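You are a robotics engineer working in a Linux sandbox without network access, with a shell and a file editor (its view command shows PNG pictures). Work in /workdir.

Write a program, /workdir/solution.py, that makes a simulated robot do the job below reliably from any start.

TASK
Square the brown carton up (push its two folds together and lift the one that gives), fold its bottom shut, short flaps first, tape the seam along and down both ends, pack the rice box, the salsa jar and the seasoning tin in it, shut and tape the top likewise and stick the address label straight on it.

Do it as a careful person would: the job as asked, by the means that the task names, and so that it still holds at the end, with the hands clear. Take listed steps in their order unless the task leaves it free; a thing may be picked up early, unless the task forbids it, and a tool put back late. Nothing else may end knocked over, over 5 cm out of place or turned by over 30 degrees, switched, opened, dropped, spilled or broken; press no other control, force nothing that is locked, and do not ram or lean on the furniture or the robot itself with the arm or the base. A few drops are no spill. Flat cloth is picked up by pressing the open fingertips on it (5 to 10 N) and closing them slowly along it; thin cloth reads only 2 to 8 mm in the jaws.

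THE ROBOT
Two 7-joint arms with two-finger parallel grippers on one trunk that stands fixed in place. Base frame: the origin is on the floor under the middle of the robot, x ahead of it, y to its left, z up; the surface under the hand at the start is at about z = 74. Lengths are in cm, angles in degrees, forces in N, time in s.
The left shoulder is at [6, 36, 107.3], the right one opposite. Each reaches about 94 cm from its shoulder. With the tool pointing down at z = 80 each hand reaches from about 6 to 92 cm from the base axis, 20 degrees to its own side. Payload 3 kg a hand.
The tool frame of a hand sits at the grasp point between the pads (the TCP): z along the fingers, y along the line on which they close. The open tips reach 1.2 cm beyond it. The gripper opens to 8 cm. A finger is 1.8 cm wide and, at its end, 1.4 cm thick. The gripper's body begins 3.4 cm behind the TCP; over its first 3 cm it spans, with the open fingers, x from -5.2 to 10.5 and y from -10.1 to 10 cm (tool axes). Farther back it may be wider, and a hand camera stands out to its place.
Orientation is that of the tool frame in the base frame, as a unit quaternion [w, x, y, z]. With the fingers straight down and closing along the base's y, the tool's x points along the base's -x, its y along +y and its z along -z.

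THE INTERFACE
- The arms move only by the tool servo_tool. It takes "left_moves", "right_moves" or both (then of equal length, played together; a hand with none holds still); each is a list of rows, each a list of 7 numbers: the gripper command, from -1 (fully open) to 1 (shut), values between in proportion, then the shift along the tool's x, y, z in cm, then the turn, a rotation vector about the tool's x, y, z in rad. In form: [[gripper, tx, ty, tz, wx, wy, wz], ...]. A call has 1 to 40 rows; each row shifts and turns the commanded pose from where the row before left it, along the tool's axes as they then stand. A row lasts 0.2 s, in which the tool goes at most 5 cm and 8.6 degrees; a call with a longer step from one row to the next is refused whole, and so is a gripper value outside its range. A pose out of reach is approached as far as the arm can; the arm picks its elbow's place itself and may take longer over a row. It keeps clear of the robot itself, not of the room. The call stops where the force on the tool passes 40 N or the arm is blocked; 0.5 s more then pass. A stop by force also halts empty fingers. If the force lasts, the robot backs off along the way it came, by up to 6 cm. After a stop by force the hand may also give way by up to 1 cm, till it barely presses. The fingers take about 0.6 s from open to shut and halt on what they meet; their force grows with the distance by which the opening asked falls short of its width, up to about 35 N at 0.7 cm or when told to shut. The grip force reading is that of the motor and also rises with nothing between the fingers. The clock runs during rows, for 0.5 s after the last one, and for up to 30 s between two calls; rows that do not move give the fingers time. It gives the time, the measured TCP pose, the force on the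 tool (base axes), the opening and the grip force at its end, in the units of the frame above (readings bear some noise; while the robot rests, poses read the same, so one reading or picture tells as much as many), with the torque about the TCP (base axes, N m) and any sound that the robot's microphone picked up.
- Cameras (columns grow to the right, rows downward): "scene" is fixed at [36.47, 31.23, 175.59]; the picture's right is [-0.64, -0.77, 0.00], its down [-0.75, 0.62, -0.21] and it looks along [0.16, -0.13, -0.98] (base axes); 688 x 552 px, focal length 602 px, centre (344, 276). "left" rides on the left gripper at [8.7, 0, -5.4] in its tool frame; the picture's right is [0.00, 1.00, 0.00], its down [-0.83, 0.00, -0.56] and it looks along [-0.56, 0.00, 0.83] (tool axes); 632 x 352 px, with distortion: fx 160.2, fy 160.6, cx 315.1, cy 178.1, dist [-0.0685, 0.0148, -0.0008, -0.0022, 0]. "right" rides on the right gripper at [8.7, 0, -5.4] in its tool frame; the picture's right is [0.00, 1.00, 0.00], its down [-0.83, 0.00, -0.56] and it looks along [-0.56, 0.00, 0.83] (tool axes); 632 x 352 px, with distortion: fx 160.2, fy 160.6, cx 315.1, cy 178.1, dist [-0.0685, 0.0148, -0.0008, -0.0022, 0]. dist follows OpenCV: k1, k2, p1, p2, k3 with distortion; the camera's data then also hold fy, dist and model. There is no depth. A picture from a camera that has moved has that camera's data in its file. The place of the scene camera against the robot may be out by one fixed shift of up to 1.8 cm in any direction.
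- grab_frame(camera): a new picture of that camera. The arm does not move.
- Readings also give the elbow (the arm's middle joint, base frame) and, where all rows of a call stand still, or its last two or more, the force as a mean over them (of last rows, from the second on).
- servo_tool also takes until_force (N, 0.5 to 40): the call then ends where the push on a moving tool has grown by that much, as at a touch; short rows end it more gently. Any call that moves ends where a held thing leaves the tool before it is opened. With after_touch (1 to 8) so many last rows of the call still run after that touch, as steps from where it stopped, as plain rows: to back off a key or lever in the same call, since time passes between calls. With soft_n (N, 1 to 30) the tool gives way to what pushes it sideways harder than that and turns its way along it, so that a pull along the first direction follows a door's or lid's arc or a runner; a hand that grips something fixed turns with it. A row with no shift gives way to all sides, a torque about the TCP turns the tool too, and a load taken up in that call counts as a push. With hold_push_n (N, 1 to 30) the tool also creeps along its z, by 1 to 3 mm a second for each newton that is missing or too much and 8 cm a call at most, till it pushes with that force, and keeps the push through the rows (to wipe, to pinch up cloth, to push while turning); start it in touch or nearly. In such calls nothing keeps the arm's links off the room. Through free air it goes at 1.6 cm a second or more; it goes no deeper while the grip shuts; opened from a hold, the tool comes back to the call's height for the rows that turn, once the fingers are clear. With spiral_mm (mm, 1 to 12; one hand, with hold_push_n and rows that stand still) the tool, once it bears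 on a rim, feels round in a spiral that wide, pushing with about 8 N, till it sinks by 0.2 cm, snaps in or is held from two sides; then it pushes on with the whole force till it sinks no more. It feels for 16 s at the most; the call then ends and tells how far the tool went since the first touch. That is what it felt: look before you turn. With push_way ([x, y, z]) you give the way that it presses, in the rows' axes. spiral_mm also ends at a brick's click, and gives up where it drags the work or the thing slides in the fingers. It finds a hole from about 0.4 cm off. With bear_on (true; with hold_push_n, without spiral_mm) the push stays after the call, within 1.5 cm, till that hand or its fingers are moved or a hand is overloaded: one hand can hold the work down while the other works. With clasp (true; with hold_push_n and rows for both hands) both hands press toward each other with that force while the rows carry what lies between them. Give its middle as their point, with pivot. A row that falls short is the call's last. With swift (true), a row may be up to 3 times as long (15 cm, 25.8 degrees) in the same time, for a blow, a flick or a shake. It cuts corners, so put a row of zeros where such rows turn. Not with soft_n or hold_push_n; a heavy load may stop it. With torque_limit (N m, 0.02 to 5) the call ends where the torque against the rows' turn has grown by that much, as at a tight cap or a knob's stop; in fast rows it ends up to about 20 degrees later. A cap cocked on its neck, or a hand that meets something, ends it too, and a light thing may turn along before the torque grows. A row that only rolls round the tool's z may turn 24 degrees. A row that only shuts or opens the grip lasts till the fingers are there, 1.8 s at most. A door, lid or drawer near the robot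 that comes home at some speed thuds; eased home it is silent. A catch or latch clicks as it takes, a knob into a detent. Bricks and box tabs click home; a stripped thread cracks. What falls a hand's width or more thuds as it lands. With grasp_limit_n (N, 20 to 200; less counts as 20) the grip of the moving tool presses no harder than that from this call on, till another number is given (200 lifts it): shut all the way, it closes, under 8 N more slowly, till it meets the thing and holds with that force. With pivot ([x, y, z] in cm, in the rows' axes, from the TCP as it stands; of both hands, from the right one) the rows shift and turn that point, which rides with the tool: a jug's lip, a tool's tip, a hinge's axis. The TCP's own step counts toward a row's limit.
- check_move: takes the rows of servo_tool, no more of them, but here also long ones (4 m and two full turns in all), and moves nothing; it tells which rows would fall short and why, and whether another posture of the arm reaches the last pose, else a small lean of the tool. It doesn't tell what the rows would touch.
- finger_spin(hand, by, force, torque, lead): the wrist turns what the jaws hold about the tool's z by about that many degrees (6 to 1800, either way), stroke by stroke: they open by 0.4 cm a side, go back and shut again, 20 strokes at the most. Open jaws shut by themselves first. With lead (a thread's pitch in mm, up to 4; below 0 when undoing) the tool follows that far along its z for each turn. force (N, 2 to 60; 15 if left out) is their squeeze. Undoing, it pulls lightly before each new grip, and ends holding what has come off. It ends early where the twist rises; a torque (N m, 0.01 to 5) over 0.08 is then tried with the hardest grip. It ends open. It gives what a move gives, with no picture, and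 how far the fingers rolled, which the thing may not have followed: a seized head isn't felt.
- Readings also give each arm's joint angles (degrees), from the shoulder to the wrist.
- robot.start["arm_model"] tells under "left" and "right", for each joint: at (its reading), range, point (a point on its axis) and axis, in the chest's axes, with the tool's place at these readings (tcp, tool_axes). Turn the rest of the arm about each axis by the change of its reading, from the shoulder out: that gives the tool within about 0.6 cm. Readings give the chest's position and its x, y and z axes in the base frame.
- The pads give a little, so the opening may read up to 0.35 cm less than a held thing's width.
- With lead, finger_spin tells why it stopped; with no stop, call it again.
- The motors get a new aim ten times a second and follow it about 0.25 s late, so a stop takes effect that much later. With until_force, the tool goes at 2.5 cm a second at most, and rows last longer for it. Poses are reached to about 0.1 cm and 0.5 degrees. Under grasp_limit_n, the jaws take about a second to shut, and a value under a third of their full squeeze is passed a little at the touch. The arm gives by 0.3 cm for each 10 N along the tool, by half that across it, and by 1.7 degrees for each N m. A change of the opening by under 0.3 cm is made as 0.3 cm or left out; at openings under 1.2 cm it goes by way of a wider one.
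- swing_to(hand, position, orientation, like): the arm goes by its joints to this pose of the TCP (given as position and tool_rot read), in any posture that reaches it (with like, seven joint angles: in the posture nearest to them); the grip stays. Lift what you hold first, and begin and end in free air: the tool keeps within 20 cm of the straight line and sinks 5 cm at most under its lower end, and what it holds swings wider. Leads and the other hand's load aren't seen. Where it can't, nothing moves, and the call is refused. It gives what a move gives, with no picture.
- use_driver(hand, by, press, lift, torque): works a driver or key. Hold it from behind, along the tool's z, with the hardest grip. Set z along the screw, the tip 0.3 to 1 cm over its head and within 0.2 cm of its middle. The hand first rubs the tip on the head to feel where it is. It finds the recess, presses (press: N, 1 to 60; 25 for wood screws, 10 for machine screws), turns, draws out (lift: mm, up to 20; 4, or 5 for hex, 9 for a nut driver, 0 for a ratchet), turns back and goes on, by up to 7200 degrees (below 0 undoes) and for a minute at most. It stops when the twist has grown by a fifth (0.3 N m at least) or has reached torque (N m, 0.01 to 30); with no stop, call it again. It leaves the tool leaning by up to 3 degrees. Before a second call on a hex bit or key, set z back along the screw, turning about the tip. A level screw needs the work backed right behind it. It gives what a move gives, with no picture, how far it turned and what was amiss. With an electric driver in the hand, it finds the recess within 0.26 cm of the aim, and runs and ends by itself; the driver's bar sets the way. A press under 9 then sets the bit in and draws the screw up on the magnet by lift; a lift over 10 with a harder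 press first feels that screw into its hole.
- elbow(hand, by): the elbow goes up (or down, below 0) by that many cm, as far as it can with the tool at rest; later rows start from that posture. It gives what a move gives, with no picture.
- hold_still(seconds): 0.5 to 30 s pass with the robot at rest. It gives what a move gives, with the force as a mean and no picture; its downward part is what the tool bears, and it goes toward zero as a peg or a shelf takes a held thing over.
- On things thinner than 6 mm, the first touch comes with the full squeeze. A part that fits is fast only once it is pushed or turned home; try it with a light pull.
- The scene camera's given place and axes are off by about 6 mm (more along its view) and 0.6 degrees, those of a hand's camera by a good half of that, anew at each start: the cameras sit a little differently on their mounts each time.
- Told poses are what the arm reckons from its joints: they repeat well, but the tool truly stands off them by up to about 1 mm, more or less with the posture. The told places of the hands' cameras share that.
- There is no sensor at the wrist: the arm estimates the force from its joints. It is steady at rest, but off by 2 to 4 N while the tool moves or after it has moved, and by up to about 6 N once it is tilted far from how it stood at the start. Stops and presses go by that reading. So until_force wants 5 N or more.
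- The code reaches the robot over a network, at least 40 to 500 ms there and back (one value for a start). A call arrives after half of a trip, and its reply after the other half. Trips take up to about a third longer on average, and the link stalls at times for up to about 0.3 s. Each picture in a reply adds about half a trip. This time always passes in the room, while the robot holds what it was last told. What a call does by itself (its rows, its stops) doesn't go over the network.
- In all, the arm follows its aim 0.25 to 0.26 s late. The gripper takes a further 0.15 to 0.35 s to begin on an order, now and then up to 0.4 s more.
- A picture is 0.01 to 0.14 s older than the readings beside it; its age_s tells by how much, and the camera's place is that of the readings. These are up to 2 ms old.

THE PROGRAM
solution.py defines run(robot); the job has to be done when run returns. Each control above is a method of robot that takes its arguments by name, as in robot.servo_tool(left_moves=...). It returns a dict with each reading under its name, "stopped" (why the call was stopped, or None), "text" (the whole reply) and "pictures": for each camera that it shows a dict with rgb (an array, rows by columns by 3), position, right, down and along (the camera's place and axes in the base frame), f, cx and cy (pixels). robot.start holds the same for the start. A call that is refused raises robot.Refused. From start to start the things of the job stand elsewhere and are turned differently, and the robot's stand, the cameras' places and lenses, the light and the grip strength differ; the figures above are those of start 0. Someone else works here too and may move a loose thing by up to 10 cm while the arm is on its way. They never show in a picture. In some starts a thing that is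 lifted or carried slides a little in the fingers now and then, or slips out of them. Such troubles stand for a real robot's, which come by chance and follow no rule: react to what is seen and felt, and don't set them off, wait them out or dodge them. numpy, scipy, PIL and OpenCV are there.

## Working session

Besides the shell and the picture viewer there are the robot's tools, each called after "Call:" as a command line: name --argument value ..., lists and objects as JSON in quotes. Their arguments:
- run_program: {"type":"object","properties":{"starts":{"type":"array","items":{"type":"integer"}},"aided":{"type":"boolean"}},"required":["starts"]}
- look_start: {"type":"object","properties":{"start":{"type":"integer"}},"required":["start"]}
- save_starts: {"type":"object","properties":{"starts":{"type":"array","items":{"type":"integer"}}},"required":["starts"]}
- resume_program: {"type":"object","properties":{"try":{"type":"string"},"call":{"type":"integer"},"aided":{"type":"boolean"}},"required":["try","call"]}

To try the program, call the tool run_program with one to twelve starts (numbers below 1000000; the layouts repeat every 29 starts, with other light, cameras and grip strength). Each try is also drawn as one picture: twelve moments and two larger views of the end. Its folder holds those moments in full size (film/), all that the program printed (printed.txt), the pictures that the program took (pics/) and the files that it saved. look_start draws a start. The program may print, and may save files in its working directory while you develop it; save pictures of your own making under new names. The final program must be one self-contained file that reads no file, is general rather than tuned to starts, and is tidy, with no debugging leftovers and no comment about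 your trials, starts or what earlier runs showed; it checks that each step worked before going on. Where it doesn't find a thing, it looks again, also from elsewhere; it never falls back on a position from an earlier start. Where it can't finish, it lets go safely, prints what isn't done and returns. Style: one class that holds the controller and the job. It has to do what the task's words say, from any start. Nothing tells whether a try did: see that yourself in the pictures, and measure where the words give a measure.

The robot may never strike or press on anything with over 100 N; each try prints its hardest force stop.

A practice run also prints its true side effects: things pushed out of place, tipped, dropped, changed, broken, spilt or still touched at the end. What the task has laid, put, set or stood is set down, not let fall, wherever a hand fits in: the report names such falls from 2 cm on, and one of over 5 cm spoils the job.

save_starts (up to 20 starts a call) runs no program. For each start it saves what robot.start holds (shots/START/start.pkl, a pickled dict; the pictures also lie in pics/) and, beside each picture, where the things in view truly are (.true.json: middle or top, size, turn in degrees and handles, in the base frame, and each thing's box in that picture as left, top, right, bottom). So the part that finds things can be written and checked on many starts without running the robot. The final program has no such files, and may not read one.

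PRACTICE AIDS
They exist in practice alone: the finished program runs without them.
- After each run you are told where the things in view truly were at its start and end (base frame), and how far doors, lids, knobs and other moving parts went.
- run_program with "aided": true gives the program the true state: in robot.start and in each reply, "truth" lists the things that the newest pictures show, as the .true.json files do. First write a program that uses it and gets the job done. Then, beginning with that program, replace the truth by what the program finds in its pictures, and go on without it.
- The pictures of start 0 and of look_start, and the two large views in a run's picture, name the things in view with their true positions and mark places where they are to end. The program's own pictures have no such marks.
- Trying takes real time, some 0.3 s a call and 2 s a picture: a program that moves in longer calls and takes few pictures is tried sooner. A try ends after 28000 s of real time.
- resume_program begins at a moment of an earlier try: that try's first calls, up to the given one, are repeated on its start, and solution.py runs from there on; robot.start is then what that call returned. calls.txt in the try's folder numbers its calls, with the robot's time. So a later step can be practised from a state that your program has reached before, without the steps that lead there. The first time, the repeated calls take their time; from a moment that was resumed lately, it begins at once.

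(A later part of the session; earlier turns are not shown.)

Call:
run_program --starts '[3018,3019,3020,3021,3022,3023,3024,3025,3026,3027,3028,3029]'

```text
start 3018: the program ran to its end; ended at 875 s after 508 calls; force stops 0; side effects: none; picture: runs/115_start3018/film.png
truly, at the start (base frame, cm): brown carton middle [66.5, 18.8, 74.2], turned -80.0 degrees; rice box middle [58.7, 42.4, 77.6], turned 132.0 degrees; brown carton inside top [62.1, 18.0, 82.3], turned -80.0 degrees; salsa jar middle [55.0, -15.5, 77.5], turned -105.0 degrees; seasoning tin middle [74.2, 39.6, 77.7], turned 30.0 degrees; address label middle [75.3, 52.0, 81.5], turned -96.0 degrees; brown carton back bottom flap middle [60.4, 1.5, 75.1], turned to 0.0 degrees (shut 90.0, open 0.0); brown carton back wall middle [69.3, 3.1, 75.1], turned to 178.0 degrees (shut 90.0, open 0.0); brown carton front bottom flap middle [57.5, 17.2, 74.2], turned to 0.0 degrees (shut 90.0, open 0.0); brown carton left bottom flap middle [57.3, 20.7, 74.8], turned to 0.0 degrees (shut 90.0, open 0.0); brown carton back top flap middle [78.3, 4.7, 75.1], turned to 0.0 degrees (shut 90.0, open 0.0); brown carton left wall middle [65.9, 22.3, 74.8], turned to 2.0 degrees (shut 90.0, open 0.0)
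truly, at the end (base frame, cm): brown carton middle [59.0, 22.0, 79.2], turned 4.0 degrees; address label middle [59.5, 17.7, 84.5], turned -86.0 degrees; brown carton front top flap middle [59.3, 17.9, 84.3], turned to 90.0 degrees (shut 90.0, open 0.0); brown carton left top flap middle [52.2, 13.5, 83.9], turned to 89.7 degrees (shut 90.0, open 0.0); brown carton back top flap middle [60.5, 9.8, 84.3], turned to 89.7 degrees (shut 90.0, open 0.0); brown carton back wall middle [60.7, 5.7, 79.2], turned to 92.3 degrees (shut 90.0, open 0.0); brown carton left wall middle [48.2, 13.0, 79.2], turned to 87.7 degrees (shut 90.0, open 0.0); brown carton front bottom flap middle [59.3, 17.9, 74.2], turned to 90.0 degrees (shut 90.0, open 0.0)
truly, parts that move: brown carton back bottom flap turns from 90 (shut) to 0 (open) degrees: 0 at the start, 0 to 90.3 on the way, 90 at the end; brown carton back wall turns from 90 (shut) to 0 (open) degrees: 178 at the start, 45 to 178 on the way, 92.3 at the end; brown carton front bottom flap turns from 90 (shut) to 0 (open) degrees: 0 at the start, 0 to 90.3 on the way, 90 at the end; brown carton left bottom flap turns from 90 (shut) to 0 (open) degrees: 0 at the start, 0 to 162 on the way, 89.7 at the end; brown carton back top flap turns from 90 (shut) to 0 (open) degrees: 0 at the start, -41.3 to 90.1 on the way, 89.7 at the end; brown carton left wall turns from 90 (shut) to 0 (open) degrees: 2 at the start, 2 to 135 on the way, 87.7 at the end; brown carton left top flap turns from 90 (shut) to 0 (open) degrees: 0 at the start, -83.4 to 91.9 on the way, 89.7 at the end; brown carton front top flap turns from 90 (shut) to 0 (open) degrees: 0 at the start, -41.9 to 90.2 on the way, 90 at the end

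start 3019: the program ran to its end; ended at 1077 s after 554 calls; force stops 0; side effects: none; picture: runs/115_start3019/film.png
truly, at the start (base frame, cm): rice box middle [68.6, 59.7, 77.6], turned 41.0 degrees; brown carton inside top [67.0, 24.0, 82.3], turned -90.0 degrees; salsa jar middle [61.0, -9.8, 77.5], turned -90.0 degrees; seasoning tin middle [59.7, 42.1, 77.7], turned -154.0 degrees; address label middle [82.0, 53.0, 81.5], turned -90.0 degrees; brown carton back bottom flap middle [62.4, 8.0, 75.1], turned to 0.0 degrees (shut 90.0, open 0.0); red tape gun middle [75.4, -18.1, 76.9], turned 10.0 degrees; brown carton back wall middle [71.5, 8.0, 75.1], turned to 178.0 degrees (shut 90.0, open 0.0); brown carton back top flap middle [80.6, 8.0, 75.1], turned to 0.0 degrees (shut 90.0, open 0.0)
truly, at the end (base frame, cm): brown carton middle [63.9, 10.4, 79.2], turned 1.0 degrees; address label middle [64.4, 5.9, 84.5], turned -88.0 degrees; brown carton front top flap middle [64.0, 6.3, 84.3], turned to 90.0 degrees (shut 90.0, open 0.0); brown carton back top flap middle [64.8, -1.9, 84.3], turned to 89.6 degrees (shut 90.0, open 0.0); brown carton left top flap middle [56.8, 2.2, 83.9], turned to 89.7 degrees (shut 90.0, open 0.0); brown carton back wall middle [64.9, -6.0, 79.2], turned to 92.3 degrees (shut 90.0, open 0.0); brown carton right top flap middle [72.1, 2.2, 83.9], turned to 89.7 degrees (shut 90.0, open 0.0); brown carton left wall middle [52.7, 1.9, 79.2], turned to 87.7 degrees (shut 90.0, open 0.0); red tape gun middle [75.4, -18.0, 76.9], turned 10.0 degrees
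truly, parts that move: brown carton back bottom flap turns from 90 (shut) to 0 (open) degrees: 0 at the start, 0 to 90.3 on the way, 90 at the end; brown carton back wall turns from 90 (shut) to 0 (open) degrees: 178 at the start, 45 to 178 on the way, 92.3 at the end; brown carton back top flap turns from 90 (shut) to 0 (open) degrees: 0 at the start, -41.7 to 90 on the way, 89.6 at the end; brown carton left bottom flap turns from 90 (shut) to 0 (open) degrees: 0 at the start, 0 to 164.1 on the way, 89.7 at the end; brown carton front bottom flap turns from 90 (shut) to 0 (open) degrees: 0 at the start, 0 to 90.3 on the way, 90 at the end; brown carton left wall turns from 90 (shut) to 0 (open) degrees: 2 at the start, 2 to 135 on the way, 87.7 at the end; brown carton left top flap turns from 90 (shut) to 0 (open) degrees: 0 at the start, -83.7 to 93.4 on the way, 89.7 at the end; brown carton front top flap turns from 90 (shut) to 0 (open) degrees: 0 at the start, -41.4 to 90 on the way, 90 at the end

start 3020: the program ran to its end; ended at 972 s after 538 calls; force stops 1, the hardest at 40 N; side effects: none; picture: runs/115_start3020/film.png
truly, at the start (base frame, cm): brown carton middle [48.9, 13.7, 74.2], turned -10.0 degrees; rice box middle [50.9, 49.7, 77.6], turned 53.0 degrees; brown carton inside top [48.2, 9.3, 82.3], turned -10.0 degrees; salsa jar middle [46.5, -7.9, 77.5], turned -104.0 degrees; seasoning tin middle [47.1, 34.1, 77.7], turned -30.0 degrees; address label middle [66.6, 43.4, 81.5], turned -64.0 degrees; brown carton front bottom flap middle [47.4, 4.7, 74.2], turned to 0.0 degrees (shut 90.0, open 0.0); brown carton left bottom flap middle [44.0, 5.6, 74.8], turned to 0.0 degrees (shut 90.0, open 0.0); brown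 carton back bottom flap middle [63.2, 2.0, 75.1], turned to 0.0 degrees (shut 90.0, open 0.0); brown carton left top flap middle [46.9, 22.9, 74.8], turned to 0.0 degrees (shut 90.0, open 0.0); label feeder middle [68.9, 44.6, 77.7], turned -64.0 degrees; brown carton front top flap middle [50.5, 22.7, 74.2], turned to 0.0 degrees (shut 90.0, open 0.0); brown carton left wall middle [45.5, 14.2, 74.8], turned to 2.0 degrees (shut 90.0, open 0.0); red tape gun middle [56.2, -27.2, 76.9], turned -3.0 degrees; brown carton back wall middle [64.7, 11.0, 75.1], turned to 178.0 degrees (shut 90.0, open 0.0); brown carton back top flap middle [66.2, 20.0, 75.1], turned to 0.0 degrees (shut 90.0, open 0.0)
truly, at the end (base frame, cm): brown carton middle [49.0, 20.9, 79.2], turned 17.0 degrees; address label middle [51.2, 17.2, 84.5], turned -72.0 degrees; brown carton front top flap middle [50.2, 17.0, 84.3], turned to 90.0 degrees (shut 90.0, open 0.0); brown carton back top flap middle [53.2, 9.4, 84.3], turned to 89.6 degrees (shut 90.0, open 0.0); brown carton left top flap middle [44.4, 11.1, 83.9], turned to 89.7 degrees (shut 90.0, open 0.0); brown carton right top flap middle [59.0, 15.3, 83.9], turned to 89.7 degrees (shut 90.0, open 0.0); brown carton back wall middle [54.4, 5.5, 79.2], turned to 92.2 degrees (shut 90.0, open 0.0); brown carton left wall middle [40.5, 9.7, 79.2], turned to 87.8 degrees (shut 90.0, open 0.0); brown carton right wall middle [62.8, 16.7, 79.2], turned to 87.8 degrees (shut 90.0, open 0.0); red tape gun middle [56.3, -27.1, 76.9], turned -3.0 degrees; label feeder middle [68.9, 44.6, 77.7], turned -64.0 degrees
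truly, parts that move: brown carton front bottom flap turns from 90 (shut) to 0 (open) degrees: 0 at the start, 0 to 90.3 on the way, 90 at the end; brown carton left bottom flap turns from 90 (shut) to 0 (open) degrees: 0 at the start, 0 to 162.9 on the way, 89.7 at the end; brown carton back bottom flap turns from 90 (shut) to 0 (open) degrees: 0 at the start, 0 to 90.3 on the way, 90 at the end; brown carton left top flap turns from 90 (shut) to 0 (open) degrees: 0 at the start, -83 to 92.6 on the way, 89.7 at the end; brown carton front top flap turns from 90 (shut) to 0 (open) degrees: 0 at the start, -43.4 to 90 on the way, 90 at the end; brown carton left wall turns from 90 (shut) to 0 (open) degrees: 2 at the start, 2 to 135 on the way, 87.8 at the end; brown carton back wall turns from 90 (shut) to 0 (open) degrees: 178 at the start, 45 to 178 on the way, 92.2 at the end; brown carton back top flap turns from 90 (shut) to 0 (open) degrees: 0 at the start, -43.1 to 90 on the way, 89.6 at the end

start 3021: the program ran to its end; ended at 886 s after 514 calls; force stops 0; side effects: none; picture: runs/115_start3021/film.png
truly, at the start (base frame, cm): rice box middle [50.6, 33.9, 77.6], turned 177.0 degrees; brown carton inside top [52.0, 19.0, 82.3], turned -90.0 degrees; salsa jar middle [46.0, -14.8, 77.5], turned -90.0 degrees; seasoning tin middle [59.0, 56.3, 77.7], turned -115.0 degrees; address label middle [67.0, 48.0, 81.5], turned -90.0 degrees; brown carton back wall middle [56.5, 3.0, 75.1], turned to 178.0 degrees (shut 90.0, open 0.0); brown carton back bottom flap middle [47.4, 3.0, 75.1], turned to 0.0 degrees (shut 90.0, open 0.0); brown carton back top flap middle [65.6, 3.0, 75.1], turned to 0.0 degrees (shut 90.0, open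 0.0); brown carton front bottom flap middle [47.4, 19.0, 74.2], turned to 0.0 degrees (shut 90.0, open 0.0); red tape gun middle [60.4, -23.1, 76.9], turned 10.0 degrees; brown carton left wall middle [56.5, 22.5, 74.8], turned to 2.0 degrees (shut 90.0, open 0.0); brown carton left bottom flap middle [47.7, 22.5, 74.8], turned to 0.0 degrees (shut 90.0, open 0.0); brown carton front top flap middle [65.6, 19.0, 74.2], turned to 0.0 degrees (shut 90.0, open 0.0); label feeder middle [69.6, 48.0, 77.7], turned -90.0 degrees; brown carton left top flap middle [65.2, 22.5, 74.8], turned to 0.0 degrees (shut 90.0, open 0.0)
truly, at the end (base frame, cm): brown carton middle [53.7, 19.6, 79.2], turned 10.0 degrees; address label middle [55.0, 15.5, 84.5], turned -79.0 degrees; brown carton front top flap middle [54.4, 15.6, 84.3], turned to 90.1 degrees (shut 90.0, open 0.0); brown carton back top flap middle [56.4, 7.6, 84.3], turned to 89.9 degrees (shut 90.0, open 0.0); brown carton left top flap middle [47.9, 10.5, 83.9], turned to 89.8 degrees (shut 90.0, open 0.0); brown carton back wall middle [57.1, 3.6, 79.2], turned to 92.3 degrees (shut 90.0, open 0.0); brown carton right top flap middle [62.9, 12.8, 83.9], turned to 89.8 degrees (shut 90.0, open 0.0); red tape gun middle [60.5, -22.8, 76.9], turned 10.0 degrees; brown carton left wall middle [43.9, 9.6, 79.2], turned to 87.7 degrees (shut 90.0, open 0.0); brown carton right wall middle [66.9, 13.6, 79.2], turned to 87.7 degrees (shut 90.0, open 0.0); label feeder middle [69.5, 48.1, 77.7], turned -90.0 degrees
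truly, parts that move: brown carton back wall turns from 90 (shut) to 0 (open) degrees: 178 at the start, 45 to 178 on the way, 92.3 at the end; brown carton back bottom flap turns from 90 (shut) to 0 (open) degrees: 0 at the start, 0 to 90.3 on the way, 90 at the end; brown carton back top flap turns from 90 (shut) to 0 (open) degrees: 0 at the start, -41.7 to 90.3 on the way, 89.9 at the end; brown carton front bottom flap turns from 90 (shut) to 0 (open) degrees: 0 at the start, 0 to 90.3 on the way, 90 at the end; brown carton left wall turns from 90 (shut) to 0 (open) degrees: 2 at the start, 2 to 135 on the way, 87.7 at the end; brown carton left bottom flap turns from 90 (shut) to 0 (open) degrees: 0 at the start, 0 to 162.3 on the way, 89.7 at the end; brown carton front top flap turns from 90 (shut) to 0 (open) degrees: 0 at the start, -42.8 to 90.3 on the way, 90.1 at the end; brown carton left top flap turns from 90 (shut) to 0 (open) degrees: 0 at the start, -82.3 to 93 on the way, 89.8 at the end

start 3022: the program ran to its end; ended at 956 s after 541 calls; force stops 1, the hardest at 40 N; side effects: none; picture: runs/115_start3022/film.png
truly, at the start (base frame, cm): brown carton middle [52.8, 17.9, 74.2], turned -11.0 degrees; rice box middle [53.7, 42.7, 77.6], turned 86.0 degrees; brown carton inside top [51.9, 13.5, 82.3], turned -11.0 degrees; salsa jar middle [46.1, -12.8, 77.5], turned 97.0 degrees; seasoning tin middle [44.2, 38.9, 77.7], turned -83.0 degrees; address label middle [76.4, 46.3, 81.5], turned -74.0 degrees; brown carton back bottom flap middle [66.6, 5.8, 75.1], turned to 0.0 degrees (shut 90.0, open 0.0); brown carton back wall middle [68.4, 14.7, 75.1], turned to 178.0 degrees (shut 90.0, open 0.0); brown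 carton left top flap middle [51.1, 27.2, 74.8], turned to 0.0 degrees (shut 90.0, open 0.0); brown carton front bottom flap middle [50.9, 9.0, 74.2], turned to 0.0 degrees (shut 90.0, open 0.0); brown carton front top flap middle [54.6, 26.9, 74.2], turned to 0.0 degrees (shut 90.0, open 0.0); brown carton left bottom flap middle [47.6, 10.0, 74.8], turned to 0.0 degrees (shut 90.0, open 0.0); red tape gun middle [68.1, -21.1, 76.9], turned 2.0 degrees; leaflet middle [89.7, 12.1, 87.3], turned -103.0 degrees; label feeder middle [78.9, 47.0, 77.7], turned -74.0 degrees; brown carton left wall middle [49.3, 18.6, 74.8], turned to 2.0 degrees (shut 90.0, open 0.0)
truly, at the end (base frame, cm): brown carton middle [54.2, 18.2, 79.2], turned 8.0 degrees; address label middle [54.3, 13.8, 84.5], turned -81.0 degrees; brown carton front top flap middle [54.8, 14.1, 84.3], turned to 90.1 degrees (shut 90.0, open 0.0); brown carton back top flap middle [56.6, 6.1, 84.3], turned to 89.8 degrees (shut 90.0, open 0.0); brown carton left top flap middle [48.2, 9.2, 83.9], turned to 89.8 degrees (shut 90.0, open 0.0); brown carton back wall middle [57.2, 2.1, 79.2], turned to 92.2 degrees (shut 90.0, open 0.0); brown carton right top flap middle [63.3, 11.1, 83.9], turned to 89.8 degrees (shut 90.0, open 0.0); brown carton left wall middle [44.2, 8.4, 79.2], turned to 87.8 degrees (shut 90.0, open 0.0); red tape gun middle [68.4, -21.1, 76.9], turned 2.0 degrees; brown carton right wall middle [67.3, 11.8, 79.2], turned to 87.8 degrees (shut 90.0, open 0.0)
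truly, parts that move: brown carton back bottom flap turns from 90 (shut) to 0 (open) degrees: 0 at the start, 0 to 90.3 on the way, 90 at the end; brown carton back wall turns from 90 (shut) to 0 (open) degrees: 178 at the start, 45 to 178 on the way, 92.2 at the end; brown carton left top flap turns from 90 (shut) to 0 (open) degrees: 0 at the start, -83.7 to 94.1 on the way, 89.8 at the end; brown carton front bottom flap turns from 90 (shut) to 0 (open) degrees: 0 at the start, 0 to 90.3 on the way, 90 at the end; brown carton front top flap turns from 90 (shut) to 0 (open) degrees: 0 at the start, -43.3 to 90.3 on the way, 90.1 at the end; brown carton left bottom flap turns from 90 (shut) to 0 (open) degrees: 0 at the start, 0 to 163.2 on the way, 89.7 at the end; brown carton left wall turns from 90 (shut) to 0 (open) degrees: 2 at the start, 2 to 135 on the way, 87.8 at the end; brown carton back top flap turns from 90 (shut) to 0 (open) degrees: 0 at the start, -42.4 to 90.3 on the way, 89.8 at the end

start 3023: the program ran to its end; ended at 1173 s after 610 calls; force stops 0; side effects: none; picture: runs/115_start3023/film.png
truly, at the start (base frame, cm): rice box middle [68.1, 54.5, 77.6], turned 81.0 degrees; brown carton inside top [62.0, 19.0, 82.3], turned -90.0 degrees; salsa jar middle [56.0, -14.8, 77.5], turned -90.0 degrees; seasoning tin middle [56.6, 44.3, 77.7], turned -105.0 degrees; address label middle [77.0, 48.0, 81.5], turned -90.0 degrees; brown carton back bottom flap middle [57.4, 3.0, 75.1], turned to 0.0 degrees (shut 90.0, open 0.0); brown carton right bottom flap middle [57.8, -0.5, 74.5], turned to -0.0 degrees (shut 90.0, open 0.0); brown carton back wall middle [66.5, 3.0, 75.1], turned to 178.0 degrees (shut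 90.0, open 0.0); brown carton front bottom flap middle [57.4, 19.0, 74.2], turned to 0.0 degrees (shut 90.0, open 0.0); brown carton back top flap middle [75.6, 3.0, 75.1], turned to 0.0 degrees (shut 90.0, open 0.0); brown carton left bottom flap middle [57.8, 22.5, 74.8], turned to 0.0 degrees (shut 90.0, open 0.0); brown carton left wall middle [66.5, 22.5, 74.8], turned to 2.0 degrees (shut 90.0, open 0.0); brown carton front top flap middle [75.6, 19.0, 74.2], turned to 0.0 degrees (shut 90.0, open 0.0); brown carton left top flap middle [75.2, 22.5, 74.8], turned to 0.0 degrees (shut 90.0, open 0.0); red tape gun middle [70.4, -23.1, 76.9], turned 10.0 degrees
truly, at the end (base frame, cm): brown carton middle [60.5, 22.2, 79.2], turned 5.0 degrees; address label middle [61.5, 17.9, 84.5], turned -85.0 degrees; brown carton front top flap middle [60.9, 18.1, 84.3], turned to 90.1 degrees (shut 90.0, open 0.0); brown carton left top flap middle [54.0, 13.5, 83.9], turned to 89.8 degrees (shut 90.0, open 0.0); brown carton back top flap middle [62.3, 10.0, 84.3], turned to 89.8 degrees (shut 90.0, open 0.0); brown carton back wall middle [62.7, 5.9, 79.2], turned to 92.3 degrees (shut 90.0, open 0.0); brown carton left wall middle [49.9, 12.9, 79.2], turned to 87.7 degrees (shut 90.0, open 0.0); red tape gun middle [70.1, -22.6, 76.9], turned 5.0 degrees; label feeder middle [79.6, 48.0, 77.7], turned -90.0 degrees
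truly, parts that move: brown carton back bottom flap turns from 90 (shut) to 0 (open) degrees: 0 at the start, 0 to 90.3 on the way, 90 at the end; brown carton right bottom flap turns from 90 (shut) to 0 (open) degrees: -0 at the start, -0 to 160.4 on the way, 89.7 at the end; brown carton back wall turns from 90 (shut) to 0 (open) degrees: 178 at the start, 45 to 178 on the way, 92.3 at the end; brown carton front bottom flap turns from 90 (shut) to 0 (open) degrees: 0 at the start, 0 to 90.3 on the way, 90 at the end; brown carton back top flap turns from 90 (shut) to 0 (open) degrees: 0 at the start, -42 to 90.3 on the way, 89.8 at the end; brown carton left bottom flap turns from 90 (shut) to 0 (open) degrees: 0 at the start, 0 to 162.4 on the way, 89.7 at the end; brown carton left wall turns from 90 (shut) to 0 (open) degrees: 2 at the start, 2 to 135 on the way, 87.7 at the end; brown carton front top flap turns from 90 (shut) to 0 (open) degrees: 0 at the start, -43.4 to 90.3 on the way, 90.1 at the end

start 3024: the program ran to its end; ended at 1018 s after 557 calls; force stops 0; side effects: none; picture: runs/115_start3024/film.png
truly, at the start (base frame, cm): brown carton middle [42.3, 20.3, 74.2], turned -90.0 degrees; rice box middle [41.4, 48.5, 77.6], turned 5.0 degrees; brown carton inside top [37.9, 20.3, 82.3], turned -90.0 degrees; salsa jar middle [33.6, -11.2, 77.5], turned -99.0 degrees; seasoning tin middle [45.8, 39.8, 77.7], turned -180.0 degrees; address label middle [56.9, 44.9, 81.5], turned -72.0 degrees; brown carton back top flap middle [51.6, 4.4, 75.1], turned to 0.0 degrees (shut 90.0, open 0.0); label feeder middle [59.4, 45.8, 77.7], turned -72.0 degrees; brown carton right top flap middle [51.2, 0.9, 74.5], turned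 to -0.0 degrees (shut 90.0, open 0.0); leaflet middle [80.6, 9.5, 87.3], turned -88.0 degrees; red tape gun middle [52.3, -13.9, 76.9], turned 7.0 degrees; brown carton back wall middle [42.4, 4.3, 75.1], turned to 178.0 degrees (shut 90.0, open 0.0); brown carton right wall middle [42.4, 0.8, 74.5], turned to 2.0 degrees (shut 90.0, open 0.0); brown carton front top flap middle [51.5, 20.4, 74.2], turned to 0.0 degrees (shut 90.0, open 0.0); brown carton left top flap middle [51.0, 23.9, 74.8], turned to 0.0 degrees (shut 90.0, open 0.0); brown carton back bottom flap middle [33.3, 4.2, 75.1], turned to 0.0 degrees (shut 90.0, open 0.0)
truly, at the end (base frame, cm): brown carton middle [49.9, 19.7, 79.2], turned 10.0 degrees; address label middle [51.7, 15.4, 84.5], turned -79.0 degrees; brown carton front top flap middle [50.6, 15.7, 84.3], turned to 90.0 degrees (shut 90.0, open 0.0); brown carton back top flap middle [52.7, 7.7, 84.3], turned to 89.7 degrees (shut 90.0, open 0.0); brown carton left top flap middle [44.1, 10.5, 83.9], turned to 89.7 degrees (shut 90.0, open 0.0); brown carton back wall middle [53.4, 3.7, 79.2], turned to 92.3 degrees (shut 90.0, open 0.0); brown carton right top flap middle [59.2, 12.8, 83.9], turned to 89.7 degrees (shut 90.0, open 0.0); red tape gun middle [52.3, -13.7, 76.9], turned 8.0 degrees; brown carton left wall middle [40.1, 9.7, 79.2], turned to 87.7 degrees (shut 90.0, open 0.0); label feeder middle [59.5, 45.8, 77.7], turned -72.0 degrees; brown carton right wall middle [63.2, 13.7, 79.2], turned to 87.7 degrees (shut 90.0, open 0.0)
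truly, parts that move: brown carton back top flap turns from 90 (shut) to 0 (open) degrees: 0 at the start, -42.8 to 90.1 on the way, 89.7 at the end; brown carton right top flap turns from 90 (shut) to 0 (open) degrees: -0 at the start, -79.3 to 89.9 on the way, 89.7 at the end; brown carton back wall turns from 90 (shut) to 0 (open) degrees: 178 at the start, 45 to 178 on the way, 92.3 at the end; brown carton right wall turns from 90 (shut) to 0 (open) degrees: 2 at the start, 2 to 135 on the way, 87.7 at the end; brown carton front top flap turns from 90 (shut) to 0 (open) degrees: 0 at the start, -42.8 to 90 on the way, 90 at the end; brown carton left top flap turns from 90 (shut) to 0 (open) degrees: 0 at the start, -83.3 to 92.5 on the way, 89.7 at the end; brown carton back bottom flap turns from 90 (shut) to 0 (open) degrees: 0 at the start, 0 to 90.3 on the way, 90 at the end; brown carton right bottom flap turns from 90 (shut) to 0 (open) degrees: -0 at the start, -0.1 to 160.9 on the way, 89.7 at the end

start 3025: the program ran to its end; ended at 883 s after 523 calls; force stops 0; side effects: none; picture: runs/115_start3025/film.png
truly, at the start (base frame, cm): rice box middle [46.5, 50.6, 77.6], turned -14.0 degrees; brown carton inside top [42.5, 20.1, 82.3], turned -96.0 degrees; salsa jar middle [36.3, -13.8, 77.5], turned -67.0 degrees; seasoning tin middle [50.5, 38.5, 77.7], turned 91.0 degrees; address label middle [63.8, 37.6, 81.5], turned -102.0 degrees; brown carton back bottom flap middle [36.1, 4.7, 75.1], turned to 0.0 degrees (shut 90.0, open 0.0); brown carton back wall middle [45.2, 3.8, 75.1], turned to 178.0 degrees (shut 90.0, open 0.0); brown carton back top flap middle [54.2, 2.8, 75.1], turned to 0.0 degrees (shut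 90.0, open 0.0); brown carton front bottom flap middle [37.8, 20.6, 74.2], turned to 0.0 degrees (shut 90.0, open 0.0); brown carton left bottom flap middle [38.6, 24.1, 74.8], turned to 0.0 degrees (shut 90.0, open 0.0); brown carton left wall middle [47.3, 23.1, 74.8], turned to 2.0 degrees (shut 90.0, open 0.0); brown carton front top flap middle [56.0, 18.7, 74.2], turned to 0.0 degrees (shut 90.0, open 0.0); brown carton left top flap middle [56.0, 22.2, 74.8], turned to 0.0 degrees (shut 90.0, open 0.0); label feeder middle [66.4, 37.1, 77.7], turned -102.0 degrees; red tape gun middle [58.0, -19.3, 76.9], turned 15.0 degrees
truly, at the end (base frame, cm): brown carton middle [47.0, 25.1, 79.2], turned 17.0 degrees; address label middle [49.2, 21.4, 84.5], turned -72.0 degrees; brown carton front top flap middle [48.1, 21.2, 84.3], turned to 90.1 degrees (shut 90.0, open 0.0); brown carton back top flap middle [51.0, 13.5, 84.3], turned to 89.7 degrees (shut 90.0, open 0.0); brown carton left top flap middle [42.2, 15.4, 83.9], turned to 89.8 degrees (shut 90.0, open 0.0); brown carton right top flap middle [56.9, 19.4, 83.9], turned to 89.8 degrees (shut 90.0, open 0.0); brown carton back wall middle [52.2, 9.6, 79.2], turned to 92.3 degrees (shut 90.0, open 0.0); brown carton left wall middle [38.4, 14.1, 79.2], turned to 87.7 degrees (shut 90.0, open 0.0); red tape gun middle [58.2, -19.1, 76.9], turned 15.0 degrees; label feeder middle [66.4, 37.1, 77.7], turned -103.0 degrees
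truly, parts that move: brown carton back bottom flap turns from 90 (shut) to 0 (open) degrees: 0 at the start, 0 to 90.3 on the way, 90 at the end; brown carton back wall turns from 90 (shut) to 0 (open) degrees: 178 at the start, 45 to 178 on the way, 92.3 at the end; brown carton back top flap turns from 90 (shut) to 0 (open) degrees: 0 at the start, -41.7 to 90.2 on the way, 89.7 at the end; brown carton front bottom flap turns from 90 (shut) to 0 (open) degrees: 0 at the start, 0 to 90.3 on the way, 90 at the end; brown carton left bottom flap turns from 90 (shut) to 0 (open) degrees: 0 at the start, 0 to 161.6 on the way, 89.7 at the end; brown carton left wall turns from 90 (shut) to 0 (open) degrees: 2 at the start, 2 to 135 on the way, 87.7 at the end; brown carton front top flap turns from 90 (shut) to 0 (open) degrees: 0 at the start, -43.3 to 90.2 on the way, 90.1 at the end; brown carton left top flap turns from 90 (shut) to 0 (open) degrees: 0 at the start, -82.9 to 95.9 on the way, 89.8 at the end

start 3026: the program ran to its end; ended at 1149 s after 537 calls; force stops 0; side effects: none; picture: runs/115_start3026/film.png
truly, at the start (base frame, cm): rice box middle [52.1, 49.4, 77.6], turned 105.0 degrees; brown carton inside top [39.8, 28.6, 82.3], turned -97.0 degrees; salsa jar middle [34.5, -4.3, 77.5], turned -113.0 degrees; seasoning tin middle [42.8, 56.9, 77.7], turned 124.0 degrees; address label middle [57.2, 57.5, 81.5], turned -61.0 degrees; brown carton left bottom flap middle [36.0, 32.6, 74.8], turned to 0.0 degrees (shut 90.0, open 0.0); brown carton back top flap middle [51.4, 11.1, 75.1], turned to 0.0 degrees (shut 90.0, open 0.0); brown carton back wall middle [42.4, 12.2, 75.1], turned to 178.0 degrees (shut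 90.0, open 0.0); brown carton front bottom flap middle [35.2, 29.1, 74.2], turned to 0.0 degrees (shut 90.0, open 0.0); brown carton left wall middle [44.7, 31.6, 74.8], turned to 2.0 degrees (shut 90.0, open 0.0); brown carton back bottom flap middle [33.3, 13.3, 75.1], turned to 0.0 degrees (shut 90.0, open 0.0); brown carton left top flap middle [53.3, 30.5, 74.8], turned to 0.0 degrees (shut 90.0, open 0.0); brown carton front top flap middle [53.3, 27.0, 74.2], turned to 0.0 degrees (shut 90.0, open 0.0); red tape gun middle [57.5, -10.6, 76.9], turned -9.0 degrees
truly, at the end (base frame, cm): brown carton middle [46.8, 25.0, 79.2], turned 18.0 degrees; address label middle [48.2, 20.9, 84.5], turned -72.0 degrees; brown carton front top flap middle [48.1, 21.1, 84.3], turned to 90.0 degrees (shut 90.0, open 0.0); brown carton back top flap middle [51.1, 13.5, 84.3], turned to 89.5 degrees (shut 90.0, open 0.0); brown carton left top flap middle [42.3, 15.1, 83.9], turned to 89.7 degrees (shut 90.0, open 0.0); brown carton right top flap middle [56.9, 19.5, 83.9], turned to 89.7 degrees (shut 90.0, open 0.0); brown carton back wall middle [52.4, 9.6, 79.2], turned to 92.3 degrees (shut 90.0, open 0.0); red tape gun middle [57.8, -10.7, 76.9], turned -9.0 degrees; brown carton left wall middle [38.5, 13.7, 79.2], turned to 87.7 degrees (shut 90.0, open 0.0); brown carton right wall middle [60.7, 20.9, 79.2], turned to 87.7 degrees (shut 90.0, open 0.0); label feeder middle [59.5, 58.7, 77.7], turned -61.0 degrees
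truly, parts that move: brown carton left bottom flap turns from 90 (shut) to 0 (open) degrees: 0 at the start, 0 to 162.6 on the way, 89.7 at the end; brown carton back top flap turns from 90 (shut) to 0 (open) degrees: 0 at the start, -42.7 to 90.2 on the way, 89.5 at the end; brown carton back wall turns from 90 (shut) to 0 (open) degrees: 178 at the start, 45 to 178 on the way, 92.3 at the end; brown carton front bottom flap turns from 90 (shut) to 0 (open) degrees: 0 at the start, 0 to 90.3 on the way, 90 at the end; brown carton left wall turns from 90 (shut) to 0 (open) degrees: 2 at the start, 2 to 135 on the way, 87.7 at the end; brown carton back bottom flap turns from 90 (shut) to 0 (open) degrees: 0 at the start, 0 to 90.3 on the way, 90 at the end; brown carton left top flap turns from 90 (shut) to 0 (open) degrees: 0 at the start, -83.8 to 92.7 on the way, 89.7 at the end; brown carton front top flap turns from 90 (shut) to 0 (open) degrees: 0 at the start, -42.7 to 90.1 on the way, 90 at the end

start 3027: the program ran to its end; ended at 931 s after 505 calls; force stops 0; side effects: none; picture: runs/115_start3027/film.png
truly, at the start (base frame, cm): rice box middle [44.7, 52.2, 77.6], turned 108.0 degrees; brown carton inside top [47.0, 19.0, 82.3], turned -90.0 degrees; salsa jar middle [41.0, -14.8, 77.5], turned -90.0 degrees; seasoning tin middle [37.6, 40.3, 77.7], turned 142.0 degrees; address label middle [62.0, 48.0, 81.5], turned -90.0 degrees; brown carton back top flap middle [60.6, 3.0, 75.1], turned to 0.0 degrees (shut 90.0, open 0.0); brown carton back wall middle [51.5, 3.0, 75.1], turned to 178.0 degrees (shut 90.0, open 0.0); brown carton back bottom flap middle [42.4, 3.0, 75.1], turned to 0.0 degrees (shut 90.0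, open 0.0); brown carton front top flap middle [60.6, 19.0, 74.2], turned to 0.0 degrees (shut 90.0, open 0.0); brown carton left top flap middle [60.2, 22.5, 74.8], turned to 0.0 degrees (shut 90.0, open 0.0); red tape gun middle [55.4, -23.1, 76.9], turned 10.0 degrees; brown carton left wall middle [51.5, 22.5, 74.8], turned to 2.0 degrees (shut 90.0, open 0.0); brown carton front bottom flap middle [42.4, 19.0, 74.2], turned to 0.0 degrees (shut 90.0, open 0.0); brown carton left bottom flap middle [42.8, 22.5, 74.8], turned to 0.0 degrees (shut 90.0, open 0.0); leaflet middle [92.9, 11.0, 87.3], turned -90.0 degrees
truly, at the end (base frame, cm): brown carton middle [53.5, 19.1, 79.2], turned 11.0 degrees; address label middle [55.0, 15.2, 84.5], turned -78.0 degrees; brown carton front top flap middle [54.3, 15.1, 84.3], turned to 90.0 degrees (shut 90.0, open 0.0); brown carton back top flap middle [56.5, 7.2, 84.3], turned to 89.6 degrees (shut 90.0, open 0.0); brown carton left top flap middle [47.9, 9.8, 83.9], turned to 89.7 degrees (shut 90.0, open 0.0); brown carton right top flap middle [62.9, 12.5, 83.9], turned to 89.7 degrees (shut 90.0, open 0.0); brown carton back wall middle [57.3, 3.2, 79.2], turned to 92.2 degrees (shut 90.0, open 0.0); red tape gun middle [55.6, -23.0, 76.9], turned 11.0 degrees; brown carton left wall middle [44.0, 8.8, 79.2], turned to 87.8 degrees (shut 90.0, open 0.0); brown carton right wall middle [66.9, 13.5, 79.2], turned to 87.8 degrees (shut 90.0, open 0.0); label feeder middle [64.6, 48.0, 77.7], turned -90.0 degrees
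truly, parts that move: brown carton back top flap turns from 90 (shut) to 0 (open) degrees: 0 at the start, -42.4 to 90.1 on the way, 89.6 at the end; brown carton back wall turns from 90 (shut) to 0 (open) degrees: 178 at the start, 45 to 178 on the way, 92.2 at the end; brown carton back bottom flap turns from 90 (shut) to 0 (open) degrees: 0 at the start, 0 to 90.3 on the way, 90 at the end; brown carton front top flap turns from 90 (shut) to 0 (open) degrees: 0 at the start, -42.7 to 90 on the way, 90 at the end; brown carton left top flap turns from 90 (shut) to 0 (open) degrees: 0 at the start, -83.2 to 93.8 on the way, 89.7 at the end; brown carton left wall turns from 90 (shut) to 0 (open) degrees: 2 at the start, 2 to 135 on the way, 87.8 at the end; brown carton front bottom flap turns from 90 (shut) to 0 (open) degrees: 0 at the start, 0 to 90.3 on the way, 90 at the end; brown carton left bottom flap turns from 90 (shut) to 0 (open) degrees: 0 at the start, 0 to 162.6 on the way, 89.7 at the end

start 3028: the program ran to its end; ended at 915 s after 525 calls; force stops 1, the hardest at 40 N; side effects: none; picture: runs/115_start3028/film.png
truly, at the start (base frame, cm): brown carton middle [56.2, 22.8, 74.2], turned 6.0 degrees; rice box middle [62.1, 49.7, 77.6], turned -79.0 degrees; brown carton inside top [56.7, 18.3, 82.3], turned 6.0 degrees; salsa jar middle [44.8, -1.5, 77.5], turned -58.0 degrees; seasoning tin middle [46.1, 49.0, 77.7], turned 99.0 degrees; address label middle [75.8, 44.9, 81.5], turned -81.0 degrees; brown carton left bottom flap middle [53.6, 13.7, 74.8], turned to 0.0 degrees (shut 90.0, open 0.0); brown carton front bottom flap middle [57.1, 13.7, 74.2], turned to 0.0 degrees (shut 90.0, open 0.0); brown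 carton left top flap middle [51.8, 31.1, 74.8], turned to 0.0 degrees (shut 90.0, open 0.0); red tape gun middle [68.3, -14.5, 76.9], turned 6.0 degrees; brown carton left wall middle [52.7, 22.4, 74.8], turned to 2.0 degrees (shut 90.0, open 0.0); brown carton back bottom flap middle [73.0, 15.4, 75.1], turned to 0.0 degrees (shut 90.0, open 0.0); brown carton front top flap middle [55.2, 31.9, 74.2], turned to 0.0 degrees (shut 90.0, open 0.0); brown carton back wall middle [72.1, 24.5, 75.1], turned to 178.0 degrees (shut 90.0, open 0.0)
truly, at the end (base frame, cm): brown carton middle [53.9, 23.9, 79.2], turned 10.0 degrees; address label middle [55.0, 19.9, 84.5], turned -79.0 degrees; brown carton front top flap middle [54.6, 19.9, 84.3], turned to 90.1 degrees (shut 90.0, open 0.0); brown carton back top flap middle [56.7, 11.9, 84.3], turned to 89.9 degrees (shut 90.0, open 0.0); brown carton left top flap middle [48.1, 14.7, 83.9], turned to 89.8 degrees (shut 90.0, open 0.0); brown carton right top flap middle [63.2, 17.1, 83.9], turned to 89.8 degrees (shut 90.0, open 0.0); brown carton back wall middle [57.4, 7.9, 79.2], turned to 92.3 degrees (shut 90.0, open 0.0); brown carton left wall middle [44.2, 13.8, 79.2], turned to 87.7 degrees (shut 90.0, open 0.0); brown carton right wall middle [67.1, 18.0, 79.2], turned to 87.7 degrees (shut 90.0, open 0.0); red tape gun middle [68.4, -14.5, 76.9], turned 6.0 degrees; brown carton front bottom flap middle [54.6, 19.9, 74.2], turned to 90.0 degrees (shut 90.0, open 0.0)
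truly, parts that move: brown carton left bottom flap turns from 90 (shut) to 0 (open) degrees: 0 at the start, 0 to 162.3 on the way, 89.7 at the end; brown carton front bottom flap turns from 90 (shut) to 0 (open) degrees: 0 at the start, 0 to 90.3 on the way, 90 at the end; brown carton left top flap turns from 90 (shut) to 0 (open) degrees: 0 at the start, -82.9 to 93.2 on the way, 89.8 at the end; brown carton left wall turns from 90 (shut) to 0 (open) degrees: 2 at the start, 2 to 135 on the way, 87.7 at the end; brown carton back bottom flap turns from 90 (shut) to 0 (open) degrees: 0 at the start, 0 to 90.3 on the way, 90 at the end; brown carton front top flap turns from 90 (shut) to 0 (open) degrees: 0 at the start, -42.4 to 90.3 on the way, 90.1 at the end; brown carton back wall turns from 90 (shut) to 0 (open) degrees: 178 at the start, 45 to 178 on the way, 92.3 at the end; brown carton back top flap turns from 90 (shut) to 0 (open) degrees: 0 at the start, -42.2 to 90.3 on the way, 89.9 at the end

start 3029: the program ran to its end; ended at 1087 s after 532 calls; force stops 0; side effects: none; picture: runs/115_start3029/film.png
truly, at the start (base frame, cm): rice box middle [56.8, 45.2, 77.6], turned 117.0 degrees; brown carton inside top [55.4, 22.5, 82.3], turned -77.0 degrees; salsa jar middle [44.3, -15.1, 77.5], turned -62.0 degrees; seasoning tin middle [44.1, 10.1, 77.7], turned -101.0 degrees; address label middle [70.8, 49.4, 81.5], turned -112.0 degrees; brown carton back bottom flap middle [54.3, 5.8, 75.1], turned to 0.0 degrees (shut 90.0, open 0.0); brown carton left bottom flap middle [50.4, 24.9, 74.8], turned to 0.0 degrees (shut 90.0, open 0.0); brown carton back wall middle [63.3, 7.8, 75.1], turned to 178.0 degrees (shut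 90.0, open 0.0); red tape gun middle [64.8, -18.0, 76.9], turned 1.0 degrees; brown carton left wall middle [58.9, 26.9, 74.8], turned to 2.0 degrees (shut 90.0, open 0.0); brown carton front bottom flap middle [50.8, 21.4, 74.2], turned to 0.0 degrees (shut 90.0, open 0.0); brown carton back top flap middle [72.2, 9.9, 75.1], turned to 0.0 degrees (shut 90.0, open 0.0); brown carton left top flap middle [67.5, 28.8, 74.8], turned to 0.0 degrees (shut 90.0, open 0.0); label feeder middle [73.2, 48.4, 77.7], turned -112.0 degrees; brown carton front top flap middle [68.6, 25.5, 74.2], turned to 0.0 degrees (shut 90.0, open 0.0)
truly, at the end (base frame, cm): brown carton middle [54.1, 20.1, 79.2], turned 8.0 degrees; address label middle [55.3, 15.7, 84.5], turned -82.0 degrees; brown carton front top flap middle [54.6, 16.1, 84.3], turned to 90.0 degrees (shut 90.0, open 0.0); brown carton back top flap middle [56.3, 8.1, 84.3], turned to 89.7 degrees (shut 90.0, open 0.0); brown carton left top flap middle [47.9, 11.2, 83.9], turned to 89.7 degrees (shut 90.0, open 0.0); brown carton right top flap middle [63.1, 13.0, 83.9], turned to 89.7 degrees (shut 90.0, open 0.0); brown carton back wall middle [56.9, 4.0, 79.2], turned to 92.3 degrees (shut 90.0, open 0.0); red tape gun middle [65.1, -18.2, 76.9], turned 2.0 degrees; brown carton left wall middle [43.9, 10.5, 79.2], turned to 87.7 degrees (shut 90.0, open 0.0); brown carton right wall middle [67.1, 13.6, 79.2], turned to 87.7 degrees (shut 90.0, open 0.0); label feeder middle [73.2, 48.4, 77.7], turned -112.0 degrees
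truly, parts that move: brown carton back bottom flap turns from 90 (shut) to 0 (open) degrees: 0 at the start, 0 to 90.3 on the way, 90 at the end; brown carton left bottom flap turns from 90 (shut) to 0 (open) degrees: 0 at the start, 0 to 160.2 on the way, 89.7 at the end; brown carton back wall turns from 90 (shut) to 0 (open) degrees: 178 at the start, 45 to 178 on the way, 92.3 at the end; brown carton left wall turns from 90 (shut) to 0 (open) degrees: 2 at the start, 2 to 135 on the way, 87.7 at the end; brown carton front bottom flap turns from 90 (shut) to 0 (open) degrees: 0 at the start, 0 to 90.3 on the way, 90 at the end; brown carton back top flap turns from 90 (shut) to 0 (open) degrees: 0 at the start, -43.1 to 90.2 on the way, 89.7 at the end; brown carton left top flap turns from 90 (shut) to 0 (open) degrees: 0 at the start, -82.7 to 93 on the way, 89.7 at the end; brown carton front top flap turns from 90 (shut) to 0 (open) degrees: 0 at the start, -42.7 to 90.1 on the way, 90 at the end
```

```bash
cd /workdir; for s in 3018 3019 3020 3021 3022 3023 3024 3025 3026 3027 3028 3029; do echo "== $s: $(cat runs/115_start$s/printed.txt | head -5)"; done; cp solution.py /tmp/solution_115.py; rm -rf /tmp/src_115; cp -r src /tmp/src_115; python dev/fin.py 115 3018 3019 3020 3021 3022 3023; cp /tmp/m.png /tmp/m1.png; python dev/fin.py 115 3024 3025 3026 3027 3028 3029; cp /tmp/m.png /tmp/m2.png; dev/py dev/tails.py 115 3018 3019 3020 3021 3022 3023 3024 3025 3026 3027 3028 3029
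```

```text
== 3018: 
== 3019: 
== 3020: 
== 3021: 
== 3022: 
== 3023: 
== 3024: 
== 3025: 
== 3026: 
== 3027: 
== 3028: 
== 3029: 
3018 bottom [177, 184] top [434, 443] pairs [242, 273, 303, 333, 352, 427]
3019 bottom [182, 189] top [497, 505] pairs [360, 380, 394, 414, 418, 490]
3020 bottom [217, 224] top [476, 486] pairs [281, 311, 342, 375, 395, 469]
3021 bottom [198, 205] top [450, 458] pairs [260, 291, 322, 351, 369, 443]
3022 bottom [225, 233] top [480, 489] pairs [291, 324, 353, 383, 401, 473]
3023 bottom [202, 211] top [550, 558] pairs [395, 416, 420, 447, 468, 543]
3024 bottom [221, 230] top [501, 508] pairs [287, 329, 363, 394, 413, 493]
3025 bottom [201, 211] top [463, 471] pairs [265, 297, 328, 357, 377, 456]
3026 bottom [211, 218] top [473, 480] pairs [270, 302, 332, 363, 382, 462]
3027 bottom [172, 179] top [441, 449] pairs [223, 238, 278, 310, 357, 433]
3028 bottom [203, 211] top [464, 472] pairs [267, 299, 333, 363, 382, 457]
3029 bottom [233, 241] top [479, 486] pairs [295, 327, 356, 385, 402, 472]
3018: bnear@177=5.6 bfar@184=6.5 tnear@434=9.5 tfar@443=10.0
3019: bnear@182=5.7 bfar@189=6.0 tnear@497=10.4 tfar@505=10.0
3020: bnear@217=5.9 bfar@224=6.3 tnear@476=10.0 tfar@486=10.0
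3021: bnear@198=5.7 bfar@205=6.2 tnear@450=10.3 tfar@458=10.0
3022: bnear@225=6.1 bfar@233=5.7 tnear@480=10.0 tfar@489=10.0
3023: bnear@202=6.3 bfar@211=5.8 tnear@550=10.0 tfar@558=10.0
3024: bnear@221=6.2 bfar@230=5.6 tnear@501=10.0 tfar@508=10.0
3025: bnear@201=6.1 bfar@211=6.0 tnear@463=10.0 tfar@471=10.0
3026: bnear@211=6.0 bfar@218=5.9 tnear@473=10.0 tfar@480=10.0
3027: bnear@172=6.0 bfar@179=6.1 tnear@441=10.0 tfar@449=10.0
3028: bnear@203=5.9 bfar@211=6.1 tnear@464=10.1 tfar@472=10.0
3029: bnear@233=6.0 bfar@241=6.5 tnear@479=10.0 tfar@486=10.0
```

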